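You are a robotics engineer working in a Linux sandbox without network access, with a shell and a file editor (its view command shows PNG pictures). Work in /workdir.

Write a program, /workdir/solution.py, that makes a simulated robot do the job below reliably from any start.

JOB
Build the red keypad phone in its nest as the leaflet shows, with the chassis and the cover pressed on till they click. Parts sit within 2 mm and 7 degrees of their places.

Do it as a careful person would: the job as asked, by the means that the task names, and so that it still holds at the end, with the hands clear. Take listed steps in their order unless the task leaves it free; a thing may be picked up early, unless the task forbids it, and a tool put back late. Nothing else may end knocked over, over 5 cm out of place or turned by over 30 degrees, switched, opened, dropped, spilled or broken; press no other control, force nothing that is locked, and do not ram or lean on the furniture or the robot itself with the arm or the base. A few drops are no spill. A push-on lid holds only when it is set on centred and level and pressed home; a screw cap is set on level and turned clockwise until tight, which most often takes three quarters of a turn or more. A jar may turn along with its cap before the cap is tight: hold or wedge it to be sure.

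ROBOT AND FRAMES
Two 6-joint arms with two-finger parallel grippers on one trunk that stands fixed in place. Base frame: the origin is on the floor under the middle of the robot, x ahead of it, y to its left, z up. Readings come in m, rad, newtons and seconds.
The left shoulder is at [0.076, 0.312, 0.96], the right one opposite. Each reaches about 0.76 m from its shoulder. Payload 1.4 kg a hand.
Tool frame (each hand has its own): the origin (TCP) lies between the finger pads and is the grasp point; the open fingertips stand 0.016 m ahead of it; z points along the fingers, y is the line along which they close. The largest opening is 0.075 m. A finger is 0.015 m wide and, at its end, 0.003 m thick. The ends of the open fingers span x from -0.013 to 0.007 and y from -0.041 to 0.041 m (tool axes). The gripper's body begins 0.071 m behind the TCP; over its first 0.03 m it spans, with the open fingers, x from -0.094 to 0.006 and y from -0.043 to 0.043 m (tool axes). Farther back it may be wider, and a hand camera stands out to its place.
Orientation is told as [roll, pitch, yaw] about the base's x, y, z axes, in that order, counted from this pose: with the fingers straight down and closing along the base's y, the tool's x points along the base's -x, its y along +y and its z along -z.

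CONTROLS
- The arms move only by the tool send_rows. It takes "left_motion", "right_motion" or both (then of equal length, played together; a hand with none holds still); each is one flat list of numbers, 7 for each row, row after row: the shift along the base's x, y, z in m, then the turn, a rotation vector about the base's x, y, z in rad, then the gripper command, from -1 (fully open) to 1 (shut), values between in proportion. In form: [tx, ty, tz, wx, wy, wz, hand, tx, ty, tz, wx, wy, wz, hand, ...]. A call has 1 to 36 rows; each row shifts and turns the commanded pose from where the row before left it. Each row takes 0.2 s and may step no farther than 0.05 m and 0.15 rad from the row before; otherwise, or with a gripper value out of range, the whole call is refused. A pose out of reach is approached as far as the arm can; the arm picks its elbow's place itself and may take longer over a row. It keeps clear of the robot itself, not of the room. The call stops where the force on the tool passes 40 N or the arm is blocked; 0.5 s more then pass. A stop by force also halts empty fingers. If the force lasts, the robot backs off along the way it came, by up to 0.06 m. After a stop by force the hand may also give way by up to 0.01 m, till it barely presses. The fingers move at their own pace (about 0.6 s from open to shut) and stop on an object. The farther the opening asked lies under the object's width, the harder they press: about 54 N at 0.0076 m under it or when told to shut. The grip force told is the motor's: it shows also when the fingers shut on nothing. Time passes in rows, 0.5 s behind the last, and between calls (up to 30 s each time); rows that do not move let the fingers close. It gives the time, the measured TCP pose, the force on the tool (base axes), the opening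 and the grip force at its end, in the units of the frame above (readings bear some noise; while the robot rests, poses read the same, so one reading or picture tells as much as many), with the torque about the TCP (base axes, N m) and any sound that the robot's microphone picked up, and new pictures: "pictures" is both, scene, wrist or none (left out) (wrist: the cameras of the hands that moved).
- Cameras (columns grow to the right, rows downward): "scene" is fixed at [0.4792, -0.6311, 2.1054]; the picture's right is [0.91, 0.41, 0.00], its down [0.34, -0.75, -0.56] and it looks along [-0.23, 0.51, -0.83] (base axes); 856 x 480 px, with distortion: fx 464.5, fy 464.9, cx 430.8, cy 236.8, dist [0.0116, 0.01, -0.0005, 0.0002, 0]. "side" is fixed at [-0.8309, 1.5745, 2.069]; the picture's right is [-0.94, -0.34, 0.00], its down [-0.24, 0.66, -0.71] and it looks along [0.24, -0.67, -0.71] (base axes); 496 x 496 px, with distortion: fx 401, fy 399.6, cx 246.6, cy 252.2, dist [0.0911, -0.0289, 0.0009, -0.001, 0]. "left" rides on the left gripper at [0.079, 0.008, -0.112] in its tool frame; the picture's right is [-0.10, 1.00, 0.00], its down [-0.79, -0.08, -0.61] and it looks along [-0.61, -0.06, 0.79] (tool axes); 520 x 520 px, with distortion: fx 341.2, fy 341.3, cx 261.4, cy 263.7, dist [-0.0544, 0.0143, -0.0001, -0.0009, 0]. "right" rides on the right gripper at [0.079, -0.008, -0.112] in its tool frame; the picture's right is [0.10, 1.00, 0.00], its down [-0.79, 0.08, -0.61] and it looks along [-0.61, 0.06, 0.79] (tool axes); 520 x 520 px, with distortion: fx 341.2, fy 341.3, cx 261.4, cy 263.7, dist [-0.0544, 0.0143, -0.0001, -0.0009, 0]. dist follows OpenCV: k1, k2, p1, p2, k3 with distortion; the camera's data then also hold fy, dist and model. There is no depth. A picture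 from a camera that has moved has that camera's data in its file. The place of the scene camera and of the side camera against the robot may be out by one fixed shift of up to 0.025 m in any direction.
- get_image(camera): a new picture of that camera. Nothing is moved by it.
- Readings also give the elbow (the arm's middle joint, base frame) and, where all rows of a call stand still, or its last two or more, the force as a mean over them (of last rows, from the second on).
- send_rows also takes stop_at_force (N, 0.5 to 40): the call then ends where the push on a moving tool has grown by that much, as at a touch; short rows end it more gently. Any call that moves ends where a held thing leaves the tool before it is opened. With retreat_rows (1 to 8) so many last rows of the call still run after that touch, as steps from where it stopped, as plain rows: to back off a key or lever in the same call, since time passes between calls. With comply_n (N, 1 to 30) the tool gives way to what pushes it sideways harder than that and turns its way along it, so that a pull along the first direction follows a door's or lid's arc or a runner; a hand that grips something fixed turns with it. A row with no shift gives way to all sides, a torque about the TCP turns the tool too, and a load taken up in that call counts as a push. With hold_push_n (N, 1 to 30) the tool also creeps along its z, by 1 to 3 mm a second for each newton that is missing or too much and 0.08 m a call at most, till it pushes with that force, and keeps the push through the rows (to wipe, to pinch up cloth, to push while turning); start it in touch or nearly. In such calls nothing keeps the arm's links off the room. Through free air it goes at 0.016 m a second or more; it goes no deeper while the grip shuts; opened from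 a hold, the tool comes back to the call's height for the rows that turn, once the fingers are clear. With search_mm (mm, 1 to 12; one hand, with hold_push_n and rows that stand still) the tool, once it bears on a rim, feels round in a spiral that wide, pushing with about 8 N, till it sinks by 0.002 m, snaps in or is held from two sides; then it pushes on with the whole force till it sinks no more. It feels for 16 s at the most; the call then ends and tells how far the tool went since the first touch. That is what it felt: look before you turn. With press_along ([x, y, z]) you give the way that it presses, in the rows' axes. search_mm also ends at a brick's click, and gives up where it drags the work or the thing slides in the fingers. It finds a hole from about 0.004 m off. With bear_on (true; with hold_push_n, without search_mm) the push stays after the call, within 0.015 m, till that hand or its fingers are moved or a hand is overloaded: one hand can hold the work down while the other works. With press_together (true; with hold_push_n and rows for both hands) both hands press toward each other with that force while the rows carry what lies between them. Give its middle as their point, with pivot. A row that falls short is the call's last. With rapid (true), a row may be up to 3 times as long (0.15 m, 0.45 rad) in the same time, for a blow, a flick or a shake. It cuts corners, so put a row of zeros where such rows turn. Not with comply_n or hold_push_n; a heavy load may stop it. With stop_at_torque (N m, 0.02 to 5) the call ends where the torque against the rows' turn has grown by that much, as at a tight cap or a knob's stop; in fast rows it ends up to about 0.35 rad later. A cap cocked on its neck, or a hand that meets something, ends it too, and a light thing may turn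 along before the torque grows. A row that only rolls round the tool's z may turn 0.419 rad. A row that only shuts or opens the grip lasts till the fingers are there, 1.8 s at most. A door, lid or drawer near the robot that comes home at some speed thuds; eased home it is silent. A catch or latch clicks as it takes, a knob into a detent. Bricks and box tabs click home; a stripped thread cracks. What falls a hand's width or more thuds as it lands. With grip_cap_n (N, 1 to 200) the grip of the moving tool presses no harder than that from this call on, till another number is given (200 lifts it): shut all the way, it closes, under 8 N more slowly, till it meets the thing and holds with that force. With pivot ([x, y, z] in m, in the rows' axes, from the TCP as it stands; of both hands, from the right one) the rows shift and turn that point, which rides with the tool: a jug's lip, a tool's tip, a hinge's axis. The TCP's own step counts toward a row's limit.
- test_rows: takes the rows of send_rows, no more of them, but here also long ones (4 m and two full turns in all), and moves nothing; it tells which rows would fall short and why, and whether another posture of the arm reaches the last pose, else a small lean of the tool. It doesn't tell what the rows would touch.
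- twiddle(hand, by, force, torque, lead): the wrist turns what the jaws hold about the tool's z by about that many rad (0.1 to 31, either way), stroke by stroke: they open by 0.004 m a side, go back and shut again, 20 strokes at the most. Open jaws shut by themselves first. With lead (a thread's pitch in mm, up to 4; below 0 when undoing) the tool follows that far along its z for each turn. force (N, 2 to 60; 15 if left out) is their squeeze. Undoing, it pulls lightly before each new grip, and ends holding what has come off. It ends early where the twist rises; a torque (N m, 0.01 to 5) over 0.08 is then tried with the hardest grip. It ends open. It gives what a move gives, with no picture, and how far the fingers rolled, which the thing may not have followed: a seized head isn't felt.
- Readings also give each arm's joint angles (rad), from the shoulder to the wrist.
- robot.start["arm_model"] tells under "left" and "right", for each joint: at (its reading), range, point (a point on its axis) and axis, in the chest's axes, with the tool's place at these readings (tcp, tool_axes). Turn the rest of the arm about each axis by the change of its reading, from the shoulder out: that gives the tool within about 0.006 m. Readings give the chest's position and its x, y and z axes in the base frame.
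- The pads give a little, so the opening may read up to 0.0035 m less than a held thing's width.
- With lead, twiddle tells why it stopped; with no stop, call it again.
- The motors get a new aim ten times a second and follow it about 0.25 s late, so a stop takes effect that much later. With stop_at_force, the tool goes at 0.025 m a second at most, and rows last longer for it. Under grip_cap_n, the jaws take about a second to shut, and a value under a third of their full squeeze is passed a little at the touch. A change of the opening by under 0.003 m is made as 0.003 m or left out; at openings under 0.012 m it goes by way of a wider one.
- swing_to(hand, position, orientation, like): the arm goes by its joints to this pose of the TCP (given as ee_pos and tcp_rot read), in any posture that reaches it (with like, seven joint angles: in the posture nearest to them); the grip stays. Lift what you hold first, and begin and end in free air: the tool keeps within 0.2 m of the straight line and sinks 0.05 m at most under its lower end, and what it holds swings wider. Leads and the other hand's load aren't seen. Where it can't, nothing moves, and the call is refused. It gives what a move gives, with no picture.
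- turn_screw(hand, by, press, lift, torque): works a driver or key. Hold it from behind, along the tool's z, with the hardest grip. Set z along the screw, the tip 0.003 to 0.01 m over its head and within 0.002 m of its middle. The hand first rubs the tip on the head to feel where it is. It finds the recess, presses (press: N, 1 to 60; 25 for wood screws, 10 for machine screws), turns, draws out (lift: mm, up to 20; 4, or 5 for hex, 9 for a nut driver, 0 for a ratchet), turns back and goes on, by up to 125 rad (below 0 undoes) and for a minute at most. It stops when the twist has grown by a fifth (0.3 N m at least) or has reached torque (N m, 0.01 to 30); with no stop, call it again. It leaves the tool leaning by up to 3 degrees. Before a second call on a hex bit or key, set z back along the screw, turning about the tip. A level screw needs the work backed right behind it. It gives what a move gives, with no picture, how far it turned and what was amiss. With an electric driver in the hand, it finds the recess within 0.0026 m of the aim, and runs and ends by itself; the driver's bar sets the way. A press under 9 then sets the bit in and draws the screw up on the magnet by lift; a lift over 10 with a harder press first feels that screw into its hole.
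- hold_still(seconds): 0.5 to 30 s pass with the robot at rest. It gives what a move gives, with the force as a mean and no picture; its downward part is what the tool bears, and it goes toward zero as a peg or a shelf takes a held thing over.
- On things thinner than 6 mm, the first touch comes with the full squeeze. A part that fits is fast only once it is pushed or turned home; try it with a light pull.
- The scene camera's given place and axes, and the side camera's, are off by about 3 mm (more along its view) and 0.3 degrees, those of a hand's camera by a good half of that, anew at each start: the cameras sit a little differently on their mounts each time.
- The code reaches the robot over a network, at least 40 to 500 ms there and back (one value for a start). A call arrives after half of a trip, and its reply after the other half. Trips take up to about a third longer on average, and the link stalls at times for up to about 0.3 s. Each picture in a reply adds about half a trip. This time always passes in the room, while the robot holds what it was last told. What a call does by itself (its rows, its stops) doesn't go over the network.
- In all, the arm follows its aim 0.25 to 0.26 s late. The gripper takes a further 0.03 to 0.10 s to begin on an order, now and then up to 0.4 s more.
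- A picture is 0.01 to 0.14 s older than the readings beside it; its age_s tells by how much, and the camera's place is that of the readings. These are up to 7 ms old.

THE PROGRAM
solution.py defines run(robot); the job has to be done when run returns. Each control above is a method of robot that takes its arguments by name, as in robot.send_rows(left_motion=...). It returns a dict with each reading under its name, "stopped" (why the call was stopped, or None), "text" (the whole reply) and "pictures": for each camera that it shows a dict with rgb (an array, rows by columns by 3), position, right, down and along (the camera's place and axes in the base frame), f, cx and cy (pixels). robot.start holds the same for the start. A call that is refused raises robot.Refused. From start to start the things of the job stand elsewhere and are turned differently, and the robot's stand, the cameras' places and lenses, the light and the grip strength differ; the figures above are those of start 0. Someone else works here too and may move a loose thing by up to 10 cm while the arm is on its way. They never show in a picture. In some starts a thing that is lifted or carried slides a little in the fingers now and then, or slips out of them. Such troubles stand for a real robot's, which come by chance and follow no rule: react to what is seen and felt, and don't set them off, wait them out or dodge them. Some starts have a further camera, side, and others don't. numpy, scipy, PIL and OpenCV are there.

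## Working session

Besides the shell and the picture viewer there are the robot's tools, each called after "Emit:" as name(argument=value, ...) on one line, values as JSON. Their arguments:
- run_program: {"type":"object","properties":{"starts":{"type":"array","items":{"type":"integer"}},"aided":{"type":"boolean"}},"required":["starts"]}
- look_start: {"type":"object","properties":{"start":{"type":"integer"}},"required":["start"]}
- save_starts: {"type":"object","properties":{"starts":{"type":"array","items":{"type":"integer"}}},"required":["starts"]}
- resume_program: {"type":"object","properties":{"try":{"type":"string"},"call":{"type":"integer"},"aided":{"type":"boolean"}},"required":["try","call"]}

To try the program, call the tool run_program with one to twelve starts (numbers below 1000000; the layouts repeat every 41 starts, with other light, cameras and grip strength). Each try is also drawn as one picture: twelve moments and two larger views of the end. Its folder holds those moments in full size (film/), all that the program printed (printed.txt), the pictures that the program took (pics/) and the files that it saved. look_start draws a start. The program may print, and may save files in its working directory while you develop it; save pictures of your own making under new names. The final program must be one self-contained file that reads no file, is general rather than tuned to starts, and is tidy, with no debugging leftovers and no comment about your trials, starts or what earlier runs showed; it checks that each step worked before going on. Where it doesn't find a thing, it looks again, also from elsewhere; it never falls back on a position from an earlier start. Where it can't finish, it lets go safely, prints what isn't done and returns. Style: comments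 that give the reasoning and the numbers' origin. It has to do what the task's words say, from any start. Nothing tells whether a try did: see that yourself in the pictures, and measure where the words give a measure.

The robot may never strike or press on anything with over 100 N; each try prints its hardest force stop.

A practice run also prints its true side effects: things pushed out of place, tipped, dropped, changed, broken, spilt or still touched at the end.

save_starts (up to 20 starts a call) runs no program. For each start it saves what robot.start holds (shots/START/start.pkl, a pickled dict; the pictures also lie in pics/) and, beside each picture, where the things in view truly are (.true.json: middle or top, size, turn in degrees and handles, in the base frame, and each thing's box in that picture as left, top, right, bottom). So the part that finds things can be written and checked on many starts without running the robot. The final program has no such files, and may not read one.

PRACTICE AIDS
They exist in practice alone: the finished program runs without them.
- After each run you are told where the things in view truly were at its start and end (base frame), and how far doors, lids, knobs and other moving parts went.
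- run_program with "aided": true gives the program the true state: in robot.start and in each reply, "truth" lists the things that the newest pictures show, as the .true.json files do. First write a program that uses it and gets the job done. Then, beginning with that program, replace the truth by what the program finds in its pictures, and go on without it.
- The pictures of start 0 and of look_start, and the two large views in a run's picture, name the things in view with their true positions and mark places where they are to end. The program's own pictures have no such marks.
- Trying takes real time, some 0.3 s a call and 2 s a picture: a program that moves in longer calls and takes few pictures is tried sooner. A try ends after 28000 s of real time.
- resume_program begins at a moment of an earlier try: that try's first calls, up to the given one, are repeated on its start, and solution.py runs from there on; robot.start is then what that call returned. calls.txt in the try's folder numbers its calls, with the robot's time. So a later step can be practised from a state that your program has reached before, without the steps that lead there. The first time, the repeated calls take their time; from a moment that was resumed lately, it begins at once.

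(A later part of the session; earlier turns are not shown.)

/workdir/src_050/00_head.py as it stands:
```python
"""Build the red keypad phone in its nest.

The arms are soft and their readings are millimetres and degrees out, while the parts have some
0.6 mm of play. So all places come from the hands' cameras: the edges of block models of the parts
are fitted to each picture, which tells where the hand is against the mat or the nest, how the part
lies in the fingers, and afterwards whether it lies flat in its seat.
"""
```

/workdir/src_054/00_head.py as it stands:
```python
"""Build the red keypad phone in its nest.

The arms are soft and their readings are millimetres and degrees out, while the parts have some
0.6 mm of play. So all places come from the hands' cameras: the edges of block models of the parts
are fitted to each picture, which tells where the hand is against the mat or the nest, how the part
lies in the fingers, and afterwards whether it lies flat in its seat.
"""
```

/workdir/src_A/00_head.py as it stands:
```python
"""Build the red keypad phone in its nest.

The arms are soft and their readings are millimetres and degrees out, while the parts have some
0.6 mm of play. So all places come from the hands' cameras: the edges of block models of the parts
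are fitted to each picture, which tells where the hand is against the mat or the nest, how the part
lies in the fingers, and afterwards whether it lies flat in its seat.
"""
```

```bash
cd /workdir && cat final.sh && ./final.sh && python tools/names.py solution.py; awk 'length>130 {print FILENAME": "FNR": "length}' src/*.py; wc -l solution.py
```

```text
#!/bin/bash
# builds the final solution.py: sources without the logging lines
cd /workdir
cat src/00_head.py src/[1-9]*.py | grep -v -E '^\s*(note|record)\(' > solution.py
python -c "import ast;ast.parse(open('solution.py').read())" && ! grep -n -E '\b(truth|CONFIG|record)\b|[^._]note\(' solution.py | grep -v 'def note'
unused globals ['GOLD', 'run']
unused methods []
long lines 0 >120: 37
src/35_find.py: 65: 163
src/70_job.py: 94: 163
src/70_job.py: 115: 163
src/70_job.py: 329: 153
2088 solution.py
```

```bash
cd /workdir && diff final_A.py solution.py; grep -n -i -E '#.*(trial|tried|earlier run|start [0-9]|layout|practice|debug|TODO|seen in|showed)' solution.py; grep -n GOLD solution.py
```

```text
540a541,547
> LEAFLET_X = 0.56                        # m: the leaflet stands behind the work, farther off than this
> 
> 
> def is_large(part):
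>     return part.shape.size.max() > 0.1
> 
> 
579a587,603
> def is_real(view, things, thing):
>     """Whether a thing is not one of the leaflet's pictures, which have paper round them in place of the ground."""
>     if thing.frame[0, 3] < LEAFLET_X or not is_large(thing):
>         return True
>     half = thing.shape.size[:2] / 2
>     rim = top_grid(thing, 12)[:, :2] / half
>     rim = rim[np.abs(rim).max(1) > 0.99]
>     ring = np.concatenate([rim * (half + gap * MM) for gap in (10, 18, 26)])
>     spots, eye = apply(thing.frame, np.c_[ring, np.zeros(len(ring))]), view.camera.frame[:3, 3]
>     _, colours, owner = cast(things, eye, spots - eye)
>     pixels = view.project(spots)
>     seen = tints(view.colours(pixels[None]).clip(0))[0] - view.cast
>     alike = 1 - np.min([unlikeness(seen, colour) for colour in (colours, BENCH, BLUE)], 0)
>     shown = view.shows(pixels) & (owner != things.index(thing))
>     return (alike[shown] > 0.7).sum() >= 0.35 * shown.sum()
> 
> 
751c775
<         self.error = np.zeros(6)
---
>         self.error, self.errors = np.zeros(6), []
810a835
>         self.errors.append(self.error)
1031,1034d1055
< def is_large(part):
<     return part.shape.size.max() > 0.1
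< 
< 
1135c1156
<                 if share > 0.6 and count > 30 and (best is None or merit > best[0]):
---
>                 if share > 0.6 and count > 30 and (best is None or merit > best[0]) and is_real(view, group + others, thing):
1209c1230
<                 if share > 0.45 and alike > 0.35 and (best is None or merit > best[0]):
---
>                 if share > 0.45 and alike > 0.35 and (best is None or merit > best[0]) and is_real(view, others + [part], part):
1230,1235c1251,1267
<         view, far = arm.view(), min(1, np.linalg.norm(moved[:3]) / 0.4 + np.linalg.norm(moved[3:]) / 6)
<         edges = self.fix(arm, root, view, far, part)
<         # Close over a part there may be too little else in view; then the part itself has to do.
<         if edges is None and part is not None and part.host is root:
<             edges = self.fix(arm, root, view, far)
<         if edges is None:
---
>         far = min(1, np.linalg.norm(moved[:3]) / 0.4 + np.linalg.norm(moved[3:]) / 6)
>         error, places = arm.error, [(thing, thing.place) for thing in self.known]
>         for attempt in range(3):
>             view = arm.view()
>             edges = self.fix(arm, root, view, far, part)
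>             # Close over a part there may be too little else in view; then the part itself has to do.
>             if edges is None and part is not None and part.host is root:
>                 edges = self.fix(arm, root, view, far)
>             # A slow arm may still be moving at its picture; the hand's error then seems to jump, so it looks again at rest.
>             if edges and (attempt or np.linalg.norm((arm.hand.place - arm.true_of(view.read))[:3, 3]) < 8 * MM):
>                 break
>             for thing, place in places:
>                 thing.place = place
>             # The last fix may have been a false one, so the third try starts from the hand's usual error.
>             arm.error, far = (np.median(arm.errors[-40:], 0), 1) if attempt == 1 else (error, far)
>             arm.fingers(None, 2)
>         else:
1312a1345
> RISER_TIP = 2.3                         # mm, the same for a narrow part on its riser
1405a1439,1441
>     # Under a narrow part the riser is less than 3 mm narrower, which the pads take up: gripped too, it would bring the mat along.
>     grips = [grip._replace(hold=hold_on(part.shape, grip.yaw * DEG, grip.lean * DEG, RISER_TIP * MM), leeway=(1, 1.6))
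>              if grip.width < 0.02 and crowding(world, part, grip, place) < CLEAR_BELOW else grip for grip in grips]
1513a1550,1551
>         # If it stays out of reach, the swing should at least bring it nearer to the middle of the bench.
>         gain = abs(part.frame[0, 3] - world['nest'].frame[0, 3]) - abs(places[0][1][0, 3] - world['nest'].frame[0, 3])
1515c1553,1554
<                      for price, grip in fetching_grips(world, part, place) if allowed(world, grip, place)), None)
---
>                      for price, grip in fetching_grips(world, part, place) if allowed(world, grip, place)),
>                     3 - 30 * gain if gain > 0.01 else None)
1523c1562
<     options = sorted(product(swings(world, part), (12, 6, 0, -6)), key=lambda option: option[0][0] - 0.08 * option[1])
---
>     options = sorted(product(swings(world, part), (12, 6, 0, -6, -14, -22)), key=lambda option: option[0][0] - 0.08 * option[1])
1529c1568
<         for lean, arm in product((0, 10, -10, 20, -20, 30, -30, 40, 45), world.arms.values()):
---
>         for lean, arm in product((0, 10, -10, 20, -20, 30, -30, 40, -40, 45), world.arms.values()):
1772,1773c1811,1818
<             arm.travel(frame, FULL_OPENING)
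<             views.append(world.look(arm, world['nest'], part).view.pin(world[step.host]))
---
>             # If the nest can't be made out from one place, it may be from a little higher.
>             for height in (0, 0.015):
>                 arm.travel(raised(frame, height), FULL_OPENING)
>                 with suppress(Lost):
>                     views.append(world.look(arm, world['nest'], part).view.pin(world[step.host]))
>                     break
>         if not views:
>             raise Lost(world['nest'])
80:GOLD, BRASS = (215, 170, 70), (165, 125, 40)
173:                      *[patch(2, 2.3, 5.3, GOLD, (0, y)) for y in (-5, 5)]),
182:                     *[patch(1.5, 2.7, 10.95, GOLD, (x, y)) for x in (-5.4, -2.8, -0.2) for y in (-4, 4)],
183:                     *[patch(3.3, 2.1, 7.45, GOLD, (10.7, y)) for y in (-4, 0, 4)],
```

```bash
cd /workdir && cp solution.py final_B.py && rm -rf src_B && cp -r src src_B
```

```text
(no output)
```

Emit:
run_program(starts=[500,503,506,509,512,515,518,521,524,527,530,533])

```text
start 500: the program ran to its end; ended at 1577 s after 894 calls; force stops 0; side effects: none; picture: runs/061_start500/film.png
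truly, at the start (base frame, m): face shell middle [0.28, 0.078, 0.755], turned -77.0 degrees; display middle [0.431, 0.156, 0.752], turned -77.0 degrees; keypad middle [0.45, 0.074, 0.752], turned -77.0 degrees; microphone middle [0.514, 0.089, 0.752], turned -77.0 degrees; main board middle [0.364, 0.097, 0.751], turned -77.0 degrees; camera middle [0.478, -0.275, 0.753], turned -93.0 degrees; torch lamp middle [0.475, -0.319, 0.753], turned -93.0 degrees; loudspeaker middle [0.403, -0.395, 0.753], turned -93.0 degrees; small battery middle [0.41, -0.281, 0.753], turned -93.0 degrees; aerial middle [0.406, -0.343, 0.753], turned -93.0 degrees; test card middle [0.47, -0.407, 0.75], turned -93.0 degrees; chassis middle [0.234, -0.143, 0.746], turned -34.0 degrees; battery cover middle [0.236, -0.385, 0.747], turned 104.0 degrees; blue parts mat middle [0.354, -0.334, 0.745], turned -93.0 degrees; blue parts mat middle [0.385, 0.102, 0.745], turned -77.0 degrees; thumb nut middle [0.269, 0.344, 0.747], turned -90.0 degrees
truly, at the end (base frame, m): face shell middle [0.384, -0.09, 0.753], turned -90.0 degrees; earpiece middle [0.384, -0.037, 0.752], turned -90.0 degrees; display middle [0.384, -0.067, 0.752], turned -90.0 degrees; keypad middle [0.384, -0.114, 0.752], turned -90.0 degrees; main board middle [0.384, -0.091, 0.756], turned -90.0 degrees; torch lamp middle [0.399, -0.04, 0.762], turned -90.0 degrees; loudspeaker middle [0.384, -0.057, 0.762], turned -90.0 degrees; vibration motor middle [0.384, -0.073, 0.762], turned -90.0 degrees; small battery middle [0.384, -0.118, 0.762], turned -89.0 degrees; aerial middle [0.384, -0.144, 0.762], turned -90.0 degrees; test card middle [0.384, -0.088, 0.762], turned -90.0 degrees; chassis middle [0.384, -0.09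, 0.758], turned -90.0 degrees; battery cover middle [0.384, -0.09, 0.763], turned -90.0 degrees; thumb nut middle [0.269, 0.402, 0.747], turned -90.0 degrees; stop sleeve middle [0.339, 0.406, 0.752], turned -90.0 degrees; thumb nut middle [0.269, 0.344, 0.747], turned -90.0 degrees
Fitted the face shell.
Fitted the microphone.
Fitted the earpiece.
Fitted the keypad.
Fitted the display.
Fitted the main board.
Fitted the chassis.
Fitted the vibration motor.
Fitted the torch lamp.
Fitted the camera.
Fitted the aerial.
Fitted the loudspeaker.
Fitted the test card.
Fitted the small battery.
Fitted the battery cover.
The phone is built; the chassis and the cover have clicked home.

start 503: the program ran to its end; ended at 1545 s after 825 calls; force stops 0; side effects: none; picture: runs/061_start503/film.png
truly, at the start (base frame, m): face shell middle [0.246, 0.292, 0.755], turned -98.0 degrees; earpiece middle [0.479, 0.301, 0.752], turned -98.0 degrees; display middle [0.414, 0.311, 0.752], turned -98.0 degrees; keypad middle [0.402, 0.227, 0.752], turned -98.0 degrees; main board middle [0.331, 0.28, 0.751], turned -98.0 degrees; camera middle [0.478, -0.152, 0.753], turned -89.0 degrees; torch lamp middle [0.479, -0.196, 0.753], turned -89.0 degrees; loudspeaker middle [0.413, -0.278, 0.753], turned -89.0 degrees; vibration motor middle [0.48, -0.24, 0.753], turned -89.0 degrees; small battery middle [0.41, -0.164, 0.753], turned -89.0 degrees; aerial middle [0.411, -0.226, 0.753], turned -89.0 degrees; test card middle [0.481, -0.284, 0.75], turned -89.0 degrees; chassis middle [0.243, -0.308, 0.749], turned -89.0 degrees; battery cover middle [0.231, 0.053, 0.744], turned 92.0 degrees; blue parts mat middle [0.353, 0.277, 0.745], turned -98.0 degrees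; keypad phone leaflet middle [0.638, 0.085, 0.873], turned -87.0 degrees
truly, at the end (base frame, m): face shell middle [0.384, 0.01, 0.753], turned -90.0 degrees; display middle [0.385, 0.033, 0.752], turned -90.0 degrees; keypad middle [0.384, -0.014, 0.752], turned -90.0 degrees; main board middle [0.384, 0.01, 0.756], turned -90.0 degrees; camera middle [0.376, 0.06, 0.762], turned -89.0 degrees; torch lamp middle [0.4, 0.06, 0.762], turned -90.0 degrees; loudspeaker middle [0.384, 0.042, 0.762], turned -90.0 degrees; vibration motor middle [0.385, 0.027, 0.762], turned -90.0 degrees; small battery middle [0.385, -0.018, 0.762], turned -89.0 degrees; test card middle [0.385, 0.012, 0.762], turned -90.0 degrees; chassis middle [0.384, 0.01, 0.758], turned -89.0 degrees; battery cover middle [0.384, 0.01, 0.763], turned -89.0 degrees; thumb nut middle [0.269, 0.444, 0.747], turned -90.0 degrees; stop sleeve middle [0.339, 0.454, 0.752], turned -90.0 degrees; thumb nut middle [0.269, 0.502, 0.747], turned -90.0 degrees; stop sleeve middle [0.339, 0.506, 0.752], turned -90.0 degrees
Fitted the face shell.
Fitted the microphone.
Fitted the earpiece.
Fitted the keypad.
Fitted the display.
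Fitted the main board.
Fitted the chassis.
Fitted the vibration motor.
Fitted the torch lamp.
Fitted the camera.
Fitted the aerial.
Fitted the loudspeaker.
Fitted the test card.
Fitted the small battery.
Fitted the battery cover.
The phone is built; the chassis and the cover have clicked home.

start 506: the program ran to its end; ended at 1475 s after 759 calls; force stops 0; side effects: none; picture: runs/061_start506/film.png
truly, at the start (base frame, m): face shell middle [0.248, 0.197, 0.755], turned -78.0 degrees; earpiece middle [0.463, 0.288, 0.752], turned -78.0 degrees; display middle [0.399, 0.274, 0.752], turned -78.0 degrees; keypad middle [0.417, 0.191, 0.752], turned -78.0 degrees; main board middle [0.332, 0.216, 0.751], turned -78.0 degrees; camera middle [0.51, -0.126, 0.753], turned -83.0 degrees; torch lamp middle [0.515, -0.17, 0.753], turned -83.0 degrees; loudspeaker middle [0.458, -0.258, 0.753], turned -83.0 degrees; vibration motor middle [0.521, -0.214, 0.753], turned -83.0 degrees; small battery middle [0.443, -0.145, 0.753], turned -83.0 degrees; aerial middle [0.451, -0.206, 0.753], turned -83.0 degrees; test card middle [0.526, -0.257, 0.75], turned -83.0 degrees; chassis middle [0.282, -0.262, 0.749], turned -102.0 degrees; battery cover middle [0.371, -0.21, 0.747], turned -83.0 degrees; blue parts mat middle [0.399, -0.207, 0.745], turned -83.0 degrees; blue parts mat middle [0.353, 0.22, 0.745], turned -78.0 degrees
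truly, at the end (base frame, m): face shell middle [0.384, 0.01, 0.753], turned -90.0 degrees; display middle [0.384, 0.033, 0.752], turned -90.0 degrees; keypad middle [0.384, -0.015, 0.752], turned -90.0 degrees; main board middle [0.384, 0.009, 0.756], turned -90.0 degrees; small battery middle [0.385, -0.018, 0.762], turned -90.0 degrees; chassis middle [0.384, 0.01, 0.758], turned -90.0 degrees; battery cover middle [0.384, 0.01, 0.763], turned -90.0 degrees; thumb nut middle [0.269, 0.444, 0.747], turned -90.0 degrees; stop sleeve middle [0.339, 0.454, 0.752], turned -90.0 degrees; thumb nut middle [0.269, 0.502, 0.747], turned -90.0 degrees; stop sleeve middle [0.339, 0.506, 0.752], turned -90.0 degrees; thumb nut middle [0.269, 0.56, 0.747], turned -90.0 degrees; stop sleeve middle [0.339, 0.558, 0.752], turned -90.0 degrees; blue parts mat middle [0.353, 0.22, 0.745], turned -78.0 degrees; stop sleeve middle [0.339, 0.61, 0.752], turned -90.0 degrees; clamp bar middle [0.449, 0.544, 0.745], turned -90.0 degrees
Fitted the face shell.
Fitted the microphone.
Fitted the earpiece.
Fitted the keypad.
Fitted the display.
Fitted the main board.
Fitted the chassis.
Fitted the vibration motor.
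Fitted the torch lamp.
Fitted the camera.
Fitted the aerial.
Fitted the loudspeaker.
Fitted the test card.
Fitted the small battery.
Fitted the battery cover.
The phone is built; the chassis and the cover have clicked home.

start 509: the program ran to its end; ended at 1537 s after 797 calls; force stops 0; side effects: none; picture: runs/061_start509/film.png
truly, at the start (base frame, m): face shell middle [0.324, 0.214, 0.755], turned -78.0 degrees; earpiece middle [0.541, 0.301, 0.752], turned -78.0 degrees; display middle [0.476, 0.288, 0.752], turned -78.0 degrees; keypad middle [0.493, 0.206, 0.752], turned -78.0 degrees; microphone middle [0.558, 0.219, 0.752], turned -78.0 degrees; main board middle [0.408, 0.231, 0.751], turned -78.0 degrees; camera middle [0.498, -0.181, 0.753], turned -95.0 degrees; torch lamp middle [0.494, -0.225, 0.753], turned -95.0 degrees; loudspeaker middle [0.42, -0.299, 0.753], turned -95.0 degrees; vibration motor middle [0.491, -0.269, 0.753], turned -95.0 degrees; small battery middle [0.429, -0.185, 0.753], turned -95.0 degrees; aerial middle [0.424, -0.247, 0.753], turned -95.0 degrees; chassis middle [0.261, -0.228, 0.749], turned -95.0 degrees; battery cover middle [0.297, -0.107, 0.746], turned -167.0 degrees; blue parts mat middle [0.43, 0.236, 0.745], turned -78.0 degrees; blue parts mat middle [0.373, -0.237, 0.745], turned -95.0 degrees
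truly, at the end (base frame, m): face shell middle [0.434, 0.01, 0.753], turned -90.0 degrees; display middle [0.435, 0.033, 0.752], turned -90.0 degrees; keypad middle [0.435, -0.014, 0.752], turned -90.0 degrees; main board middle [0.435, 0.009, 0.756], turned -90.0 degrees; small battery middle [0.435, -0.018, 0.762], turned -90.0 degrees; chassis middle [0.434, 0.01, 0.758], turned -90.0 degrees; battery cover middle [0.434, 0.01, 0.763], turned -90.0 degrees; thumb nut middle [0.319, 0.444, 0.747], turned -90.0 degrees; thumb nut middle [0.319, 0.502, 0.747], turned -90.0 degrees; stop sleeve middle [0.389, 0.454, 0.752], turned -90.0 degrees; stop sleeve middle [0.389, 0.506, 0.752], turned -90.0 degrees; thumb nut middle [0.319, 0.56, 0.747], turned -90.0 degrees; stop sleeve middle [0.389, 0.558, 0.752], turned -90.0 degrees; blue parts mat middle [0.373, -0.237, 0.745], turned -95.0 degrees; thumb nut middle [0.319, 0.618, 0.747], turned -90.0 degrees; blue parts mat middle [0.43, 0.236, 0.745], turned -78.0 degrees
Fitted the face shell.
Fitted the microphone.
Fitted the earpiece.
Fitted the keypad.
Fitted the display.
Fitted the main board.
Fitted the chassis.
Fitted the vibration motor.
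Fitted the torch lamp.
Fitted the camera.
Fitted the aerial.
Fitted the loudspeaker.
Fitted the test card.
Fitted the small battery.
Fitted the battery cover.
The phone is built; the chassis and the cover have clicked home.

start 512: the program ran to its end; ended at 1613 s after 819 calls; force stops 0; side effects: none; picture: runs/061_start512/film.png
truly, at the start (base frame, m): face shell middle [0.237, 0.139, 0.755], turned -96.0 degrees; display middle [0.404, 0.164, 0.752], turned -96.0 degrees; keypad middle [0.395, 0.08, 0.752], turned -96.0 degrees; microphone middle [0.461, 0.073, 0.752], turned -96.0 degrees; main board middle [0.322, 0.13, 0.751], turned -96.0 degrees; camera middle [0.484, -0.242, 0.753], turned -90.0 degrees; torch lamp middle [0.484, -0.286, 0.753], turned -90.0 degrees; loudspeaker middle [0.416, -0.366, 0.753], turned -90.0 degrees; vibration motor middle [0.484, -0.33, 0.753], turned -90.0 degrees; small battery middle [0.416, -0.252, 0.753], turned -90.0 degrees; aerial middle [0.416, -0.314, 0.753], turned -90.0 degrees; test card middle [0.484, -0.374, 0.75], turned -90.0 degrees; chassis middle [0.277, -0.093, 0.746], turned -95.0 degrees; battery cover middle [0.234, -0.363, 0.747], turned -46.0 degrees; blue parts mat middle [0.364, -0.308, 0.745], turned -90.0 degrees; blue parts mat middle [0.344, 0.128, 0.745], turned -96.0 degrees
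truly, at the end (base frame, m): face shell middle [0.384, -0.09, 0.753], turned -90.0 degrees; display middle [0.384, -0.067, 0.752], turned -90.0 degrees; main board middle [0.384, -0.09, 0.756], turned -89.0 degrees; camera middle [0.375, -0.039, 0.762], turned -89.0 degrees; small battery middle [0.385, -0.118, 0.762], turned -89.0 degrees; chassis middle [0.384, -0.09, 0.758], turned -89.0 degrees; battery cover middle [0.384, -0.09, 0.763], turned -90.0 degrees; stop sleeve middle [0.339, 0.406, 0.752], turned -90.0 degrees; stop sleeve middle [0.339, 0.354, 0.752], turned -90.0 degrees; stop sleeve middle [0.339, 0.458, 0.752], turned -90.0 degrees; blue parts mat middle [0.364, -0.308, 0.745], turned -90.0 degrees; clamp bar middle [0.449, 0.444, 0.745], turned -90.0 degrees; clamp bar middle [0.449, 0.5, 0.745], turned -90.0 degrees; blue parts mat middle [0.344, 0.128, 0.745], turned -96.0 degrees; keypad phone leaflet middle [0.646, -0.225, 0.873], turned -92.0 degrees
Fitted the face shell.
Fitted the microphone.
Fitted the earpiece.
Fitted the keypad.
Fitted the display.
Fitted the main board.
Fitted the chassis.
Fitted the vibration motor.
Fitted the torch lamp.
Fitted the camera.
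Fitted the aerial.
Fitted the loudspeaker.
Fitted the test card.
Fitted the small battery.
Fitted the battery cover.
The phone is built; the chassis and the cover have clicked home.

start 515: the program ran to its end; ended at 1496 s after 825 calls; force stops 0; side effects: none; picture: runs/061_start515/film.png
truly, at the start (base frame, m): face shell middle [0.325, 0.175, 0.755], turned -114.0 degrees; earpiece middle [0.552, 0.119, 0.752], turned -114.0 degrees; display middle [0.492, 0.146, 0.752], turned -114.0 degrees; keypad middle [0.457, 0.069, 0.752], turned -114.0 degrees; microphone middle [0.517, 0.042, 0.752], turned -114.0 degrees; main board middle [0.403, 0.139, 0.751], turned -114.0 degrees; camera middle [0.539, -0.274, 0.753], turned -85.0 degrees; torch lamp middle [0.543, -0.318, 0.753], turned -85.0 degrees; loudspeaker middle [0.483, -0.404, 0.753], turned -85.0 degrees; vibration motor middle [0.548, -0.361, 0.753], turned -85.0 degrees; small battery middle [0.472, -0.29, 0.753], turned -85.0 degrees; aerial middle [0.478, -0.352, 0.753], turned -85.0 degrees; test card middle [0.552, -0.405, 0.75], turned -85.0 degrees; chassis middle [0.315, -0.162, 0.746], turned 169.0 degrees; battery cover middle [0.289, -0.394, 0.747], turned 5.0 degrees; thumb nut middle [0.319, 0.402, 0.747], turned -90.0 degrees
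truly, at the end (base frame, m): face shell middle [0.434, -0.09, 0.753], turned -90.0 degrees; earpiece middle [0.435, -0.037, 0.752], turned -90.0 degrees; display middle [0.435, -0.066, 0.752], turned -90.0 degrees; keypad middle [0.435, -0.114, 0.752], turned -90.0 degrees; main board middle [0.435, -0.089, 0.756], turned -90.0 degrees; camera middle [0.426, -0.039, 0.762], turned -90.0 degrees; small battery middle [0.435, -0.117, 0.762], turned -90.0 degrees; chassis middle [0.434, -0.09, 0.758], turned -90.0 degrees; battery cover middle [0.434, -0.09, 0.763], turned -90.0 degrees; thumb nut middle [0.319, 0.402, 0.747], turned -90.0 degrees; thumb nut middle [0.319, 0.46, 0.747], turned -90.0 degrees; thumb nut middle [0.319, 0.344, 0.747], turned -90.0 degrees; stop sleeve middle [0.389, 0.406, 0.752], turned -90.0 degrees; thumb nut middle [0.319, 0.518, 0.747], turned -90.0 degrees; stop sleeve middle [0.389, 0.354, 0.752], turned -90.0 degrees; stop sleeve middle [0.389, 0.458, 0.752], turned -90.0 degrees
Trying the face shell again, as the face shell is not where it was.
Fitted the face shell.
Fitted the microphone.
Fitted the earpiece.
Fitted the keypad.
Fitted the display.
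Fitted the main board.
Fitted the chassis.
Fitted the vibration motor.
Fitted the torch lamp.
Fitted the camera.
Fitted the aerial.
Fitted the loudspeaker.
Fitted the test card.
Fitted the small battery.
Fitted the battery cover.
The phone is built; the chassis and the cover have clicked home.

start 518: the program ran to its end; ended at 1658 s after 918 calls; force stops 0; side effects: none; picture: runs/061_start518/film.png
truly, at the start (base frame, m): face shell middle [0.332, 0.305, 0.755], turned -84.0 degrees; earpiece middle [0.556, 0.372, 0.752], turned -84.0 degrees; display middle [0.491, 0.365, 0.752], turned -84.0 degrees; keypad middle [0.5, 0.281, 0.752], turned -84.0 degrees; main board middle [0.418, 0.314, 0.751], turned -84.0 degrees; camera middle [0.52, -0.09, 0.753], turned -104.0 degrees; loudspeaker middle [0.424, -0.194, 0.753], turned -104.0 degrees; vibration motor middle [0.498, -0.175, 0.753], turned -104.0 degrees; small battery middle [0.451, -0.083, 0.753], turned -104.0 degrees; aerial middle [0.436, -0.143, 0.753], turned -104.0 degrees; test card middle [0.488, -0.218, 0.75], turned -104.0 degrees; chassis middle [0.477, -0.305, 0.746], turned -177.0 degrees; battery cover middle [0.317, -0.108, 0.747], turned 4.0 degrees; thumb nut middle [0.319, 0.552, 0.747], turned -90.0 degrees; thumb nut middle [0.319, 0.494, 0.747], turned -90.0 degrees; stop sleeve middle [0.389, 0.556, 0.752], turned -90.0 degrees
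truly, at the end (base frame, m): face shell middle [0.434, 0.06, 0.753], turned -90.0 degrees; display middle [0.435, 0.083, 0.752], turned -90.0 degrees; keypad middle [0.434, 0.036, 0.752], turned -90.0 degrees; main board middle [0.435, 0.06, 0.756], turned -90.0 degrees; small battery middle [0.434, 0.032, 0.762], turned -90.0 degrees; chassis middle [0.434, 0.06, 0.758], turned -90.0 degrees; battery cover middle [0.434, 0.06, 0.763], turned -90.0 degrees; thumb nut middle [0.319, 0.494, 0.747], turned -90.0 degrees; stop sleeve middle [0.389, 0.504, 0.752], turned -90.0 degrees; thumb nut middle [0.319, 0.552, 0.747], turned -90.0 degrees; blue parts mat middle [0.439, 0.317, 0.745], turned -84.0 degrees; stop sleeve middle [0.389, 0.556, 0.752], turned -90.0 degrees; thumb nut middle [0.319, 0.61, 0.747], turned -90.0 degrees; stop sleeve middle [0.389, 0.608, 0.752], turned -90.0 degrees; thumb nut middle [0.319, 0.668, 0.747], turned -90.0 degrees; stop sleeve middle [0.389, 0.66, 0.752], turned -90.0 degrees
Fitted the face shell.
Fitted the microphone.
Fitted the earpiece.
Fitted the keypad.
Fitted the display.
Fitted the main board.
Fitted the chassis.
Fitted the vibration motor.
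Fitted the torch lamp.
Fitted the camera.
Fitted the aerial.
Fitted the loudspeaker.
Fitted the test card.
Fitted the small battery.
Trying the battery cover again, as the battery cover is not where it was.
Fitted the battery cover.
The phone is built; the chassis and the cover have clicked home.

start 521: the program ran to its end; ended at 1490 s after 693 calls; force stops 0; side effects: none; picture: runs/061_start521/film.png
truly, at the start (base frame, m): face shell middle [0.274, 0.198, 0.755], turned -85.0 degrees; earpiece middle [0.499, 0.26, 0.752], turned -85.0 degrees; display middle [0.433, 0.254, 0.752], turned -85.0 degrees; keypad middle [0.441, 0.17, 0.752], turned -85.0 degrees; main board middle [0.359, 0.205, 0.751], turned -85.0 degrees; camera middle [0.477, -0.185, 0.753], turned -90.0 degrees; torch lamp middle [0.477, -0.229, 0.753], turned -90.0 degrees; loudspeaker middle [0.408, -0.309, 0.753], turned -90.0 degrees; vibration motor middle [0.477, -0.273, 0.753], turned -90.0 degrees; small battery middle [0.409, -0.195, 0.753], turned -90.0 degrees; aerial middle [0.409, -0.257, 0.753], turned -90.0 degrees; test card middle [0.476, -0.317, 0.75], turned -90.0 degrees; chassis middle [0.259, -0.061, 0.746], turned -144.0 degrees; battery cover middle [0.308, -0.307, 0.747], turned 93.0 degrees; blue parts mat middle [0.357, -0.25, 0.745], turned -90.0 degrees; blue parts mat middle [0.381, 0.207, 0.745], turned -85.0 degrees
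truly, at the end (base frame, m): face shell middle [0.384, -0.04, 0.753], turned -90.0 degrees; earpiece middle [0.384, 0.013, 0.752], turned -90.0 degrees; display middle [0.385, -0.017, 0.752], turned -90.0 degrees; keypad middle [0.385, -0.064, 0.752], turned -90.0 degrees; main board middle [0.385, -0.041, 0.756], turned -90.0 degrees; small battery middle [0.384, -0.068, 0.762], turned -90.0 degrees; aerial middle [0.385, -0.094, 0.762], turned -89.0 degrees; chassis middle [0.384, -0.04, 0.758], turned -90.0 degrees; battery cover middle [0.384, -0.04, 0.763], turned -90.0 degrees; thumb nut middle [0.269, 0.394, 0.747], turned -90.0 degrees; thumb nut middle [0.269, 0.452, 0.747], turned -90.0 degrees; stop sleeve middle [0.339, 0.404, 0.752], turned -90.0 degrees; stop sleeve middle [0.339, 0.456, 0.752], turned -90.0 degrees; thumb nut middle [0.269, 0.51, 0.747], turned -90.0 degrees; stop sleeve middle [0.339, 0.508, 0.752], turned -90.0 degrees; blue parts mat middle [0.357, -0.25, 0.745], turned -90.0 degrees
Fitted the face shell.
Fitted the microphone.
Fitted the earpiece.
Fitted the keypad.
Fitted the display.
Fitted the main board.
Fitted the chassis.
Fitted the vibration motor.
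Fitted the torch lamp.
Fitted the camera.
Fitted the aerial.
Fitted the loudspeaker.
Fitted the test card.
Fitted the small battery.
Fitted the battery cover.
The phone is built; the chassis and the cover have clicked home.

start 524: the program ran to its end; ended at 1320 s after 778 calls; force stops 0; side effects: none; picture: runs/061_start524/film.png
truly, at the start (base frame, m): face shell middle [0.243, 0.22, 0.755], turned -102.0 degrees; display middle [0.412, 0.226, 0.752], turned -102.0 degrees; keypad middle [0.394, 0.144, 0.752], turned -102.0 degrees; microphone middle [0.459, 0.13, 0.752], turned -102.0 degrees; main board middle [0.327, 0.202, 0.751], turned -102.0 degrees; camera middle [0.486, -0.17, 0.753], turned -89.0 degrees; torch lamp middle [0.487, -0.214, 0.753], turned -89.0 degrees; loudspeaker middle [0.421, -0.295, 0.753], turned -89.0 degrees; vibration motor middle [0.488, -0.258, 0.753], turned -89.0 degrees; small battery middle [0.418, -0.181, 0.753], turned -89.0 degrees; aerial middle [0.42, -0.243, 0.753], turned -89.0 degrees; test card middle [0.489, -0.302, 0.75], turned -89.0 degrees; chassis middle [0.239, -0.12, 0.748], turned 166.0 degrees; battery cover middle [0.204, -0.317, 0.746], turned 99.0 degrees; blue parts mat middle [0.349, 0.197, 0.745], turned -102.0 degrees; blue parts mat middle [0.368, -0.238, 0.745], turned -89.0 degrees
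truly, at the end (base frame, m): face shell middle [0.384, -0.04, 0.753], turned -90.0 degrees; earpiece middle [0.384, 0.012, 0.752], turned -90.0 degrees; display middle [0.385, -0.017, 0.752], turned -90.0 degrees; keypad middle [0.384, -0.065, 0.752], turned -90.0 degrees; main board middle [0.384, -0.041, 0.756], turned -90.0 degrees; camera middle [0.376, 0.01, 0.762], turned -90.0 degrees; small battery middle [0.385, -0.068, 0.762], turned -90.0 degrees; chassis middle [0.384, -0.04, 0.758], turned -90.0 degrees; battery cover middle [0.384, -0.04, 0.763], turned -90.0 degrees; thumb nut middle [0.269, 0.394, 0.747], turned -90.0 degrees; thumb nut middle [0.269, 0.452, 0.747], turned -90.0 degrees; stop sleeve middle [0.339, 0.404, 0.752], turned -90.0 degrees; stop sleeve middle [0.339, 0.456, 0.752], turned -90.0 degrees; thumb nut middle [0.269, 0.51, 0.747], turned -90.0 degrees; stop sleeve middle [0.339, 0.508, 0.752], turned -90.0 degrees; thumb nut middle [0.269, 0.568, 0.747], turned -90.0 degrees
Fitted the face shell.
Fitted the microphone.
Fitted the earpiece.
Fitted the keypad.
Fitted the display.
Fitted the main board.
Fitted the chassis.
Fitted the vibration motor.
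Fitted the torch lamp.
Fitted the camera.
Fitted the aerial.
Fitted the loudspeaker.
Fitted the test card.
Fitted the small battery.
Fitted the battery cover.
The phone is built; the chassis and the cover have clicked home.

start 527: the program ran to its end; ended at 867 s after 1325 calls; force stops 0; side effects: none; picture: runs/061_start527/film.png
truly, at the start (base frame, m): face shell middle [0.233, 0.17, 0.755], turned -76.0 degrees; earpiece middle [0.445, 0.268, 0.752], turned -76.0 degrees; display middle [0.381, 0.252, 0.752], turned -76.0 degrees; keypad middle [0.402, 0.17, 0.752], turned -76.0 degrees; microphone middle [0.466, 0.187, 0.752], turned -76.0 degrees; main board middle [0.316, 0.192, 0.751], turned -76.0 degrees; camera middle [0.46, -0.138, 0.753], turned -99.0 degrees; torch lamp middle [0.453, -0.181, 0.753], turned -99.0 degrees; loudspeaker middle [0.373, -0.249, 0.753], turned -99.0 degrees; vibration motor middle [0.446, -0.225, 0.753], turned -99.0 degrees; small battery middle [0.391, -0.137, 0.753], turned -99.0 degrees; aerial middle [0.381, -0.198, 0.753], turned -99.0 degrees; test card middle [0.439, -0.268, 0.75], turned -99.0 degrees; chassis middle [0.242, -0.062, 0.748], turned 62.0 degrees; battery cover middle [0.326, -0.298, 0.746], turned -5.0 degrees; blue parts mat middle [0.331, -0.184, 0.745], turned -99.0 degrees
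truly, at the end (base frame, m): face shell middle [0.221, 0.166, 0.755], turned -73.0 degrees; earpiece middle [0.445, 0.268, 0.752], turned -76.0 degrees; display middle [0.381, 0.252, 0.752], turned -76.0 degrees; keypad middle [0.402, 0.17, 0.752], turned -76.0 degrees; microphone middle [0.466, 0.187, 0.752], turned -76.0 degrees; main board middle [0.316, 0.191, 0.751], turned -76.0 degrees; camera middle [0.46, -0.138, 0.753], turned -99.0 degrees; torch lamp middle [0.453, -0.181, 0.753], turned -99.0 degrees; loudspeaker middle [0.373, -0.249, 0.753], turned -99.0 degrees; small battery middle [0.391, -0.137, 0.753], turned -99.0 degrees; aerial middle [0.381, -0.198, 0.753], turned -99.0 degrees; test card middle [0.439, -0.268, 0.75], turned -99.0 degrees; chassis middle [0.242, -0.062, 0.748], turned 62.0 degrees; battery cover middle [0.326, -0.298, 0.746], turned -5.0 degrees; thumb nut middle [0.269, 0.444, 0.747], turned -90.0 degrees; stop sleeve middle [0.339, 0.454, 0.752], turned -90.0 degrees
Trying the face shell again, as the face shell lies too near the robot.
Not finished, as the face shell does not go into its seat. Not fitted: face shell, microphone, earpiece, keypad, display, main board, chassis, vibration motor, torch lamp, camera, aerial, loudspeaker, test card, small battery, battery cover.

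start 530: the program ran to its end; ended at 1302 s after 681 calls; force stops 0; side effects: none; picture: runs/061_start530/film.png
truly, at the start (base frame, m): face shell middle [0.31, 0.152, 0.755], turned -79.0 degrees; earpiece middle [0.528, 0.239, 0.752], turned -79.0 degrees; display middle [0.463, 0.226, 0.752], turned -79.0 degrees; keypad middle [0.479, 0.143, 0.752], turned -79.0 degrees; main board middle [0.395, 0.169, 0.751], turned -79.0 degrees; loudspeaker middle [0.479, -0.385, 0.753], turned -85.0 degrees; vibration motor middle [0.544, -0.343, 0.753], turned -85.0 degrees; small battery middle [0.469, -0.271, 0.753], turned -85.0 degrees; aerial middle [0.474, -0.333, 0.753], turned -85.0 degrees; test card middle [0.548, -0.387, 0.75], turned -85.0 degrees; chassis middle [0.351, -0.258, 0.749], turned -40.0 degrees; battery cover middle [0.295, -0.069, 0.744], turned -16.0 degrees; blue parts mat middle [0.416, 0.173, 0.745], turned -79.0 degrees; blue parts mat middle [0.422, -0.332, 0.745], turned -85.0 degrees; thumb nut middle [0.319, 0.344, 0.747], turned -90.0 degrees; stop sleeve middle [0.389, 0.354, 0.752], turned -90.0 degrees
truly, at the end (base frame, m): face shell middle [0.434, -0.09, 0.753], turned -90.0 degrees; earpiece middle [0.435, -0.038, 0.752], turned -90.0 degrees; display middle [0.434, -0.067, 0.752], turned -90.0 degrees; keypad middle [0.434, -0.115, 0.752], turned -90.0 degrees; main board middle [0.435, -0.091, 0.756], turned -90.0 degrees; camera middle [0.426, -0.04, 0.762], turned -90.0 degrees; torch lamp middle [0.45, -0.04, 0.762], turned -89.0 degrees; loudspeaker middle [0.434, -0.057, 0.762], turned -89.0 degrees; small battery middle [0.435, -0.118, 0.762], turned -90.0 degrees; aerial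 middle [0.435, -0.144, 0.762], turned -90.0 degrees; test card middle [0.435, -0.088, 0.762], turned -90.0 degrees; chassis middle [0.434, -0.09, 0.758], turned -90.0 degrees; battery cover middle [0.434, -0.09, 0.763], turned -90.0 degrees; thumb nut middle [0.319, 0.402, 0.747], turned -90.0 degrees; thumb nut middle [0.319, 0.344, 0.747], turned -90.0 degrees; thumb nut middle [0.319, 0.46, 0.747], turned -90.0 degrees
Fitted the face shell.
Fitted the microphone.
Fitted the earpiece.
Fitted the keypad.
Fitted the display.
Fitted the main board.
Fitted the chassis.
Fitted the vibration motor.
Fitted the torch lamp.
Fitted the camera.
Fitted the aerial.
Fitted the loudspeaker.
Fitted the test card.
Fitted the small battery.
Fitted the battery cover.
The phone is built; the chassis and the cover have clicked home.

start 533: the program ran to its end; ended at 3051 s after 1596 calls; force stops 0; side effects: none; picture: runs/061_start533/film.png
truly, at the start (base frame, m): face shell middle [0.363, 0.349, 0.755], turned -106.0 degrees; display middle [0.533, 0.345, 0.752], turned -106.0 degrees; keypad middle [0.51, 0.264, 0.752], turned -106.0 degrees; main board middle [0.446, 0.325, 0.751], turned -106.0 degrees; torch lamp middle [0.595, -0.153, 0.753], turned -84.0 degrees; loudspeaker middle [0.536, -0.239, 0.753], turned -84.0 degrees; vibration motor middle [0.6, -0.196, 0.753], turned -84.0 degrees; small battery middle [0.524, -0.126, 0.753], turned -84.0 degrees; aerial middle [0.531, -0.188, 0.753], turned -84.0 degrees; test card middle [0.605, -0.24, 0.75], turned -84.0 degrees; chassis middle [0.339, -0.117, 0.748], turned -85.0 degrees; battery cover middle [0.462, -0.247, 0.747], turned 77.0 degrees; thumb nut middle [0.369, 0.552,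 0.747], turned -90.0 degrees; thumb nut middle [0.369, 0.494, 0.747], turned -90.0 degrees; thumb nut middle [0.369, 0.61, 0.747], turned -90.0 degrees; stop sleeve middle [0.439, 0.556, 0.752], turned -90.0 degrees
truly, at the end (base frame, m): face shell middle [0.484, 0.061, 0.753], turned -90.0 degrees; display middle [0.484, 0.084, 0.752], turned -90.0 degrees; keypad middle [0.484, 0.037, 0.752], turned -90.0 degrees; main board middle [0.484, 0.06, 0.756], turned -90.0 degrees; camera middle [0.476, 0.111, 0.762], turned -90.0 degrees; torch lamp middle [0.5, 0.111, 0.762], turned -90.0 degrees; loudspeaker middle [0.484, 0.094, 0.762], turned -89.0 degrees; vibration motor middle [0.484, 0.078, 0.762], turned -90.0 degrees; small battery middle [0.506, -0.129, 0.753], turned -87.0 degrees; aerial middle [0.484, 0.007, 0.762], turned -90.0 degrees; test card middle [0.593, -0.23, 0.743], turned -82.0 degrees; chassis middle [0.484, 0.061, 0.758], turned -90.0 degrees; battery cover middle [0.438, -0.247, 0.747], turned 75.0 degrees; thumb nut middle [0.369, 0.494, 0.747], turned -90.0 degrees; thumb nut middle [0.369, 0.552, 0.747], turned -90.0 degrees; stop sleeve middle [0.439, 0.504, 0.752], turned -90.0 degrees
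Fitted the face shell.
Fitted the microphone.
Fitted the earpiece.
Fitted the keypad.
Fitted the display.
Fitted the main board.
Fitted the chassis.
Fitted the vibration motor.
Fitted the torch lamp.
Fitted the camera.
Fitted the aerial.
Fitted the loudspeaker.
Trying the test card again, as the test card is not where it was.
Trying the test card again, as the fingers get no hold on the test card.
Trying the test card again, as the fingers get no hold on the test card.
Trying the test card again, as the fingers get no hold on the test card.
Trying the test card again, as the fingers get no hold on the test card.
Trying the test card again, as the fingers get no hold on the test card.
Trying the test card again, as the fingers get no hold on the test card.
Trying the test card again, as the fingers get no hold on the test card.
Trying the test card again, as the test card is not where it was.
Not finished, as no grip takes the test card where it lies. Not fitted: test card, small battery, battery cover.
```

```bash
cd /workdir && ls runs/061_start527 && cat runs/061_start527/printed.txt && wc -l runs/061_start527/calls.txt && ls runs/061_start527/pics | grep png | wc -l && ls runs/061_start527/pics | grep png | tr '\n' ' ' && awk 'NR%40==0' runs/061_start527/calls.txt | cut -c1-150
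```

```text
calls.txt
film
film.png
pics
printed.txt
solution.py
Trying the face shell again, as the face shell lies too near the robot.
Not finished, as the face shell does not go into its seat. Not fitted: face shell, microphone, earpiece, keypad, display, main board, chassis, vibration motor, torch lamp, camera, aerial, loudspeaker, test card, small battery, battery cover.
1325 runs/061_start527/calls.txt
55
000_left.png 000_right.png 000_scene.png 000_side.png 002_left.png 004_left.png 005_left.png 008_right.png 009_right.png 011_right.png 015_left.png 016_left.png 1053_left.png 1054_left.png 1055_left.png 1056_left.png 1074_left.png 1202_left.png 1203_left.png 1204_left.png 1205_left.png 1223_left.png 1352_left.png 1353_left.png 1354_left.png 1355_left.png 1373_left.png 137_left.png 139_left.png 159_left.png 294_left.png 295_left.png 296_left.png 297_left.png 317_left.png 447_left.png 449_left.png 450_left.png 451_left.png 469_left.png 600_left.png 601_left.png 602_left.png 604_left.png 622_left.png 751_left.png 752_left.png 753_left.png 754_left.png 772_left.png 901_left.png 902_left.png 903_left.png 904_left.png 922_left.png 40 92.2 s test_rows
80 106.4 s test_rows
120 118.5 s test_rows
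160 175.0 s test_rows
200 187.0 s test_rows
240 201.2 s test_rows
280 233.1 s send_rows
320 269.6 s test_rows
360 281.5 s test_rows
400 295.6 s test_rows
440 345.0 s test_rows
480 360.9 s test_rows
520 376.8 s test_rows
560 388.8 s test_rows
600 441.1 s test_rows
640 452.4 s test_rows
680 465.4 s test_rows
720 494.5 s send_rows
760 530.4 s test_rows
800 541.9 s test_rows
840 556.1 s test_rows
880 599.9 s send_rows
920 619.8 s test_rows
960 632.8 s test_rows
1000 646.5 s test_rows
1040 700.5 s test_rows
1080 711.0 s test_rows
1120 725.1 s test_rows
1160 750.4 s send_rows
1200 789.7 s test_rows
1240 801.4 s test_rows
1280 814.5 s test_rows
1320 851.5 s send_rows
```

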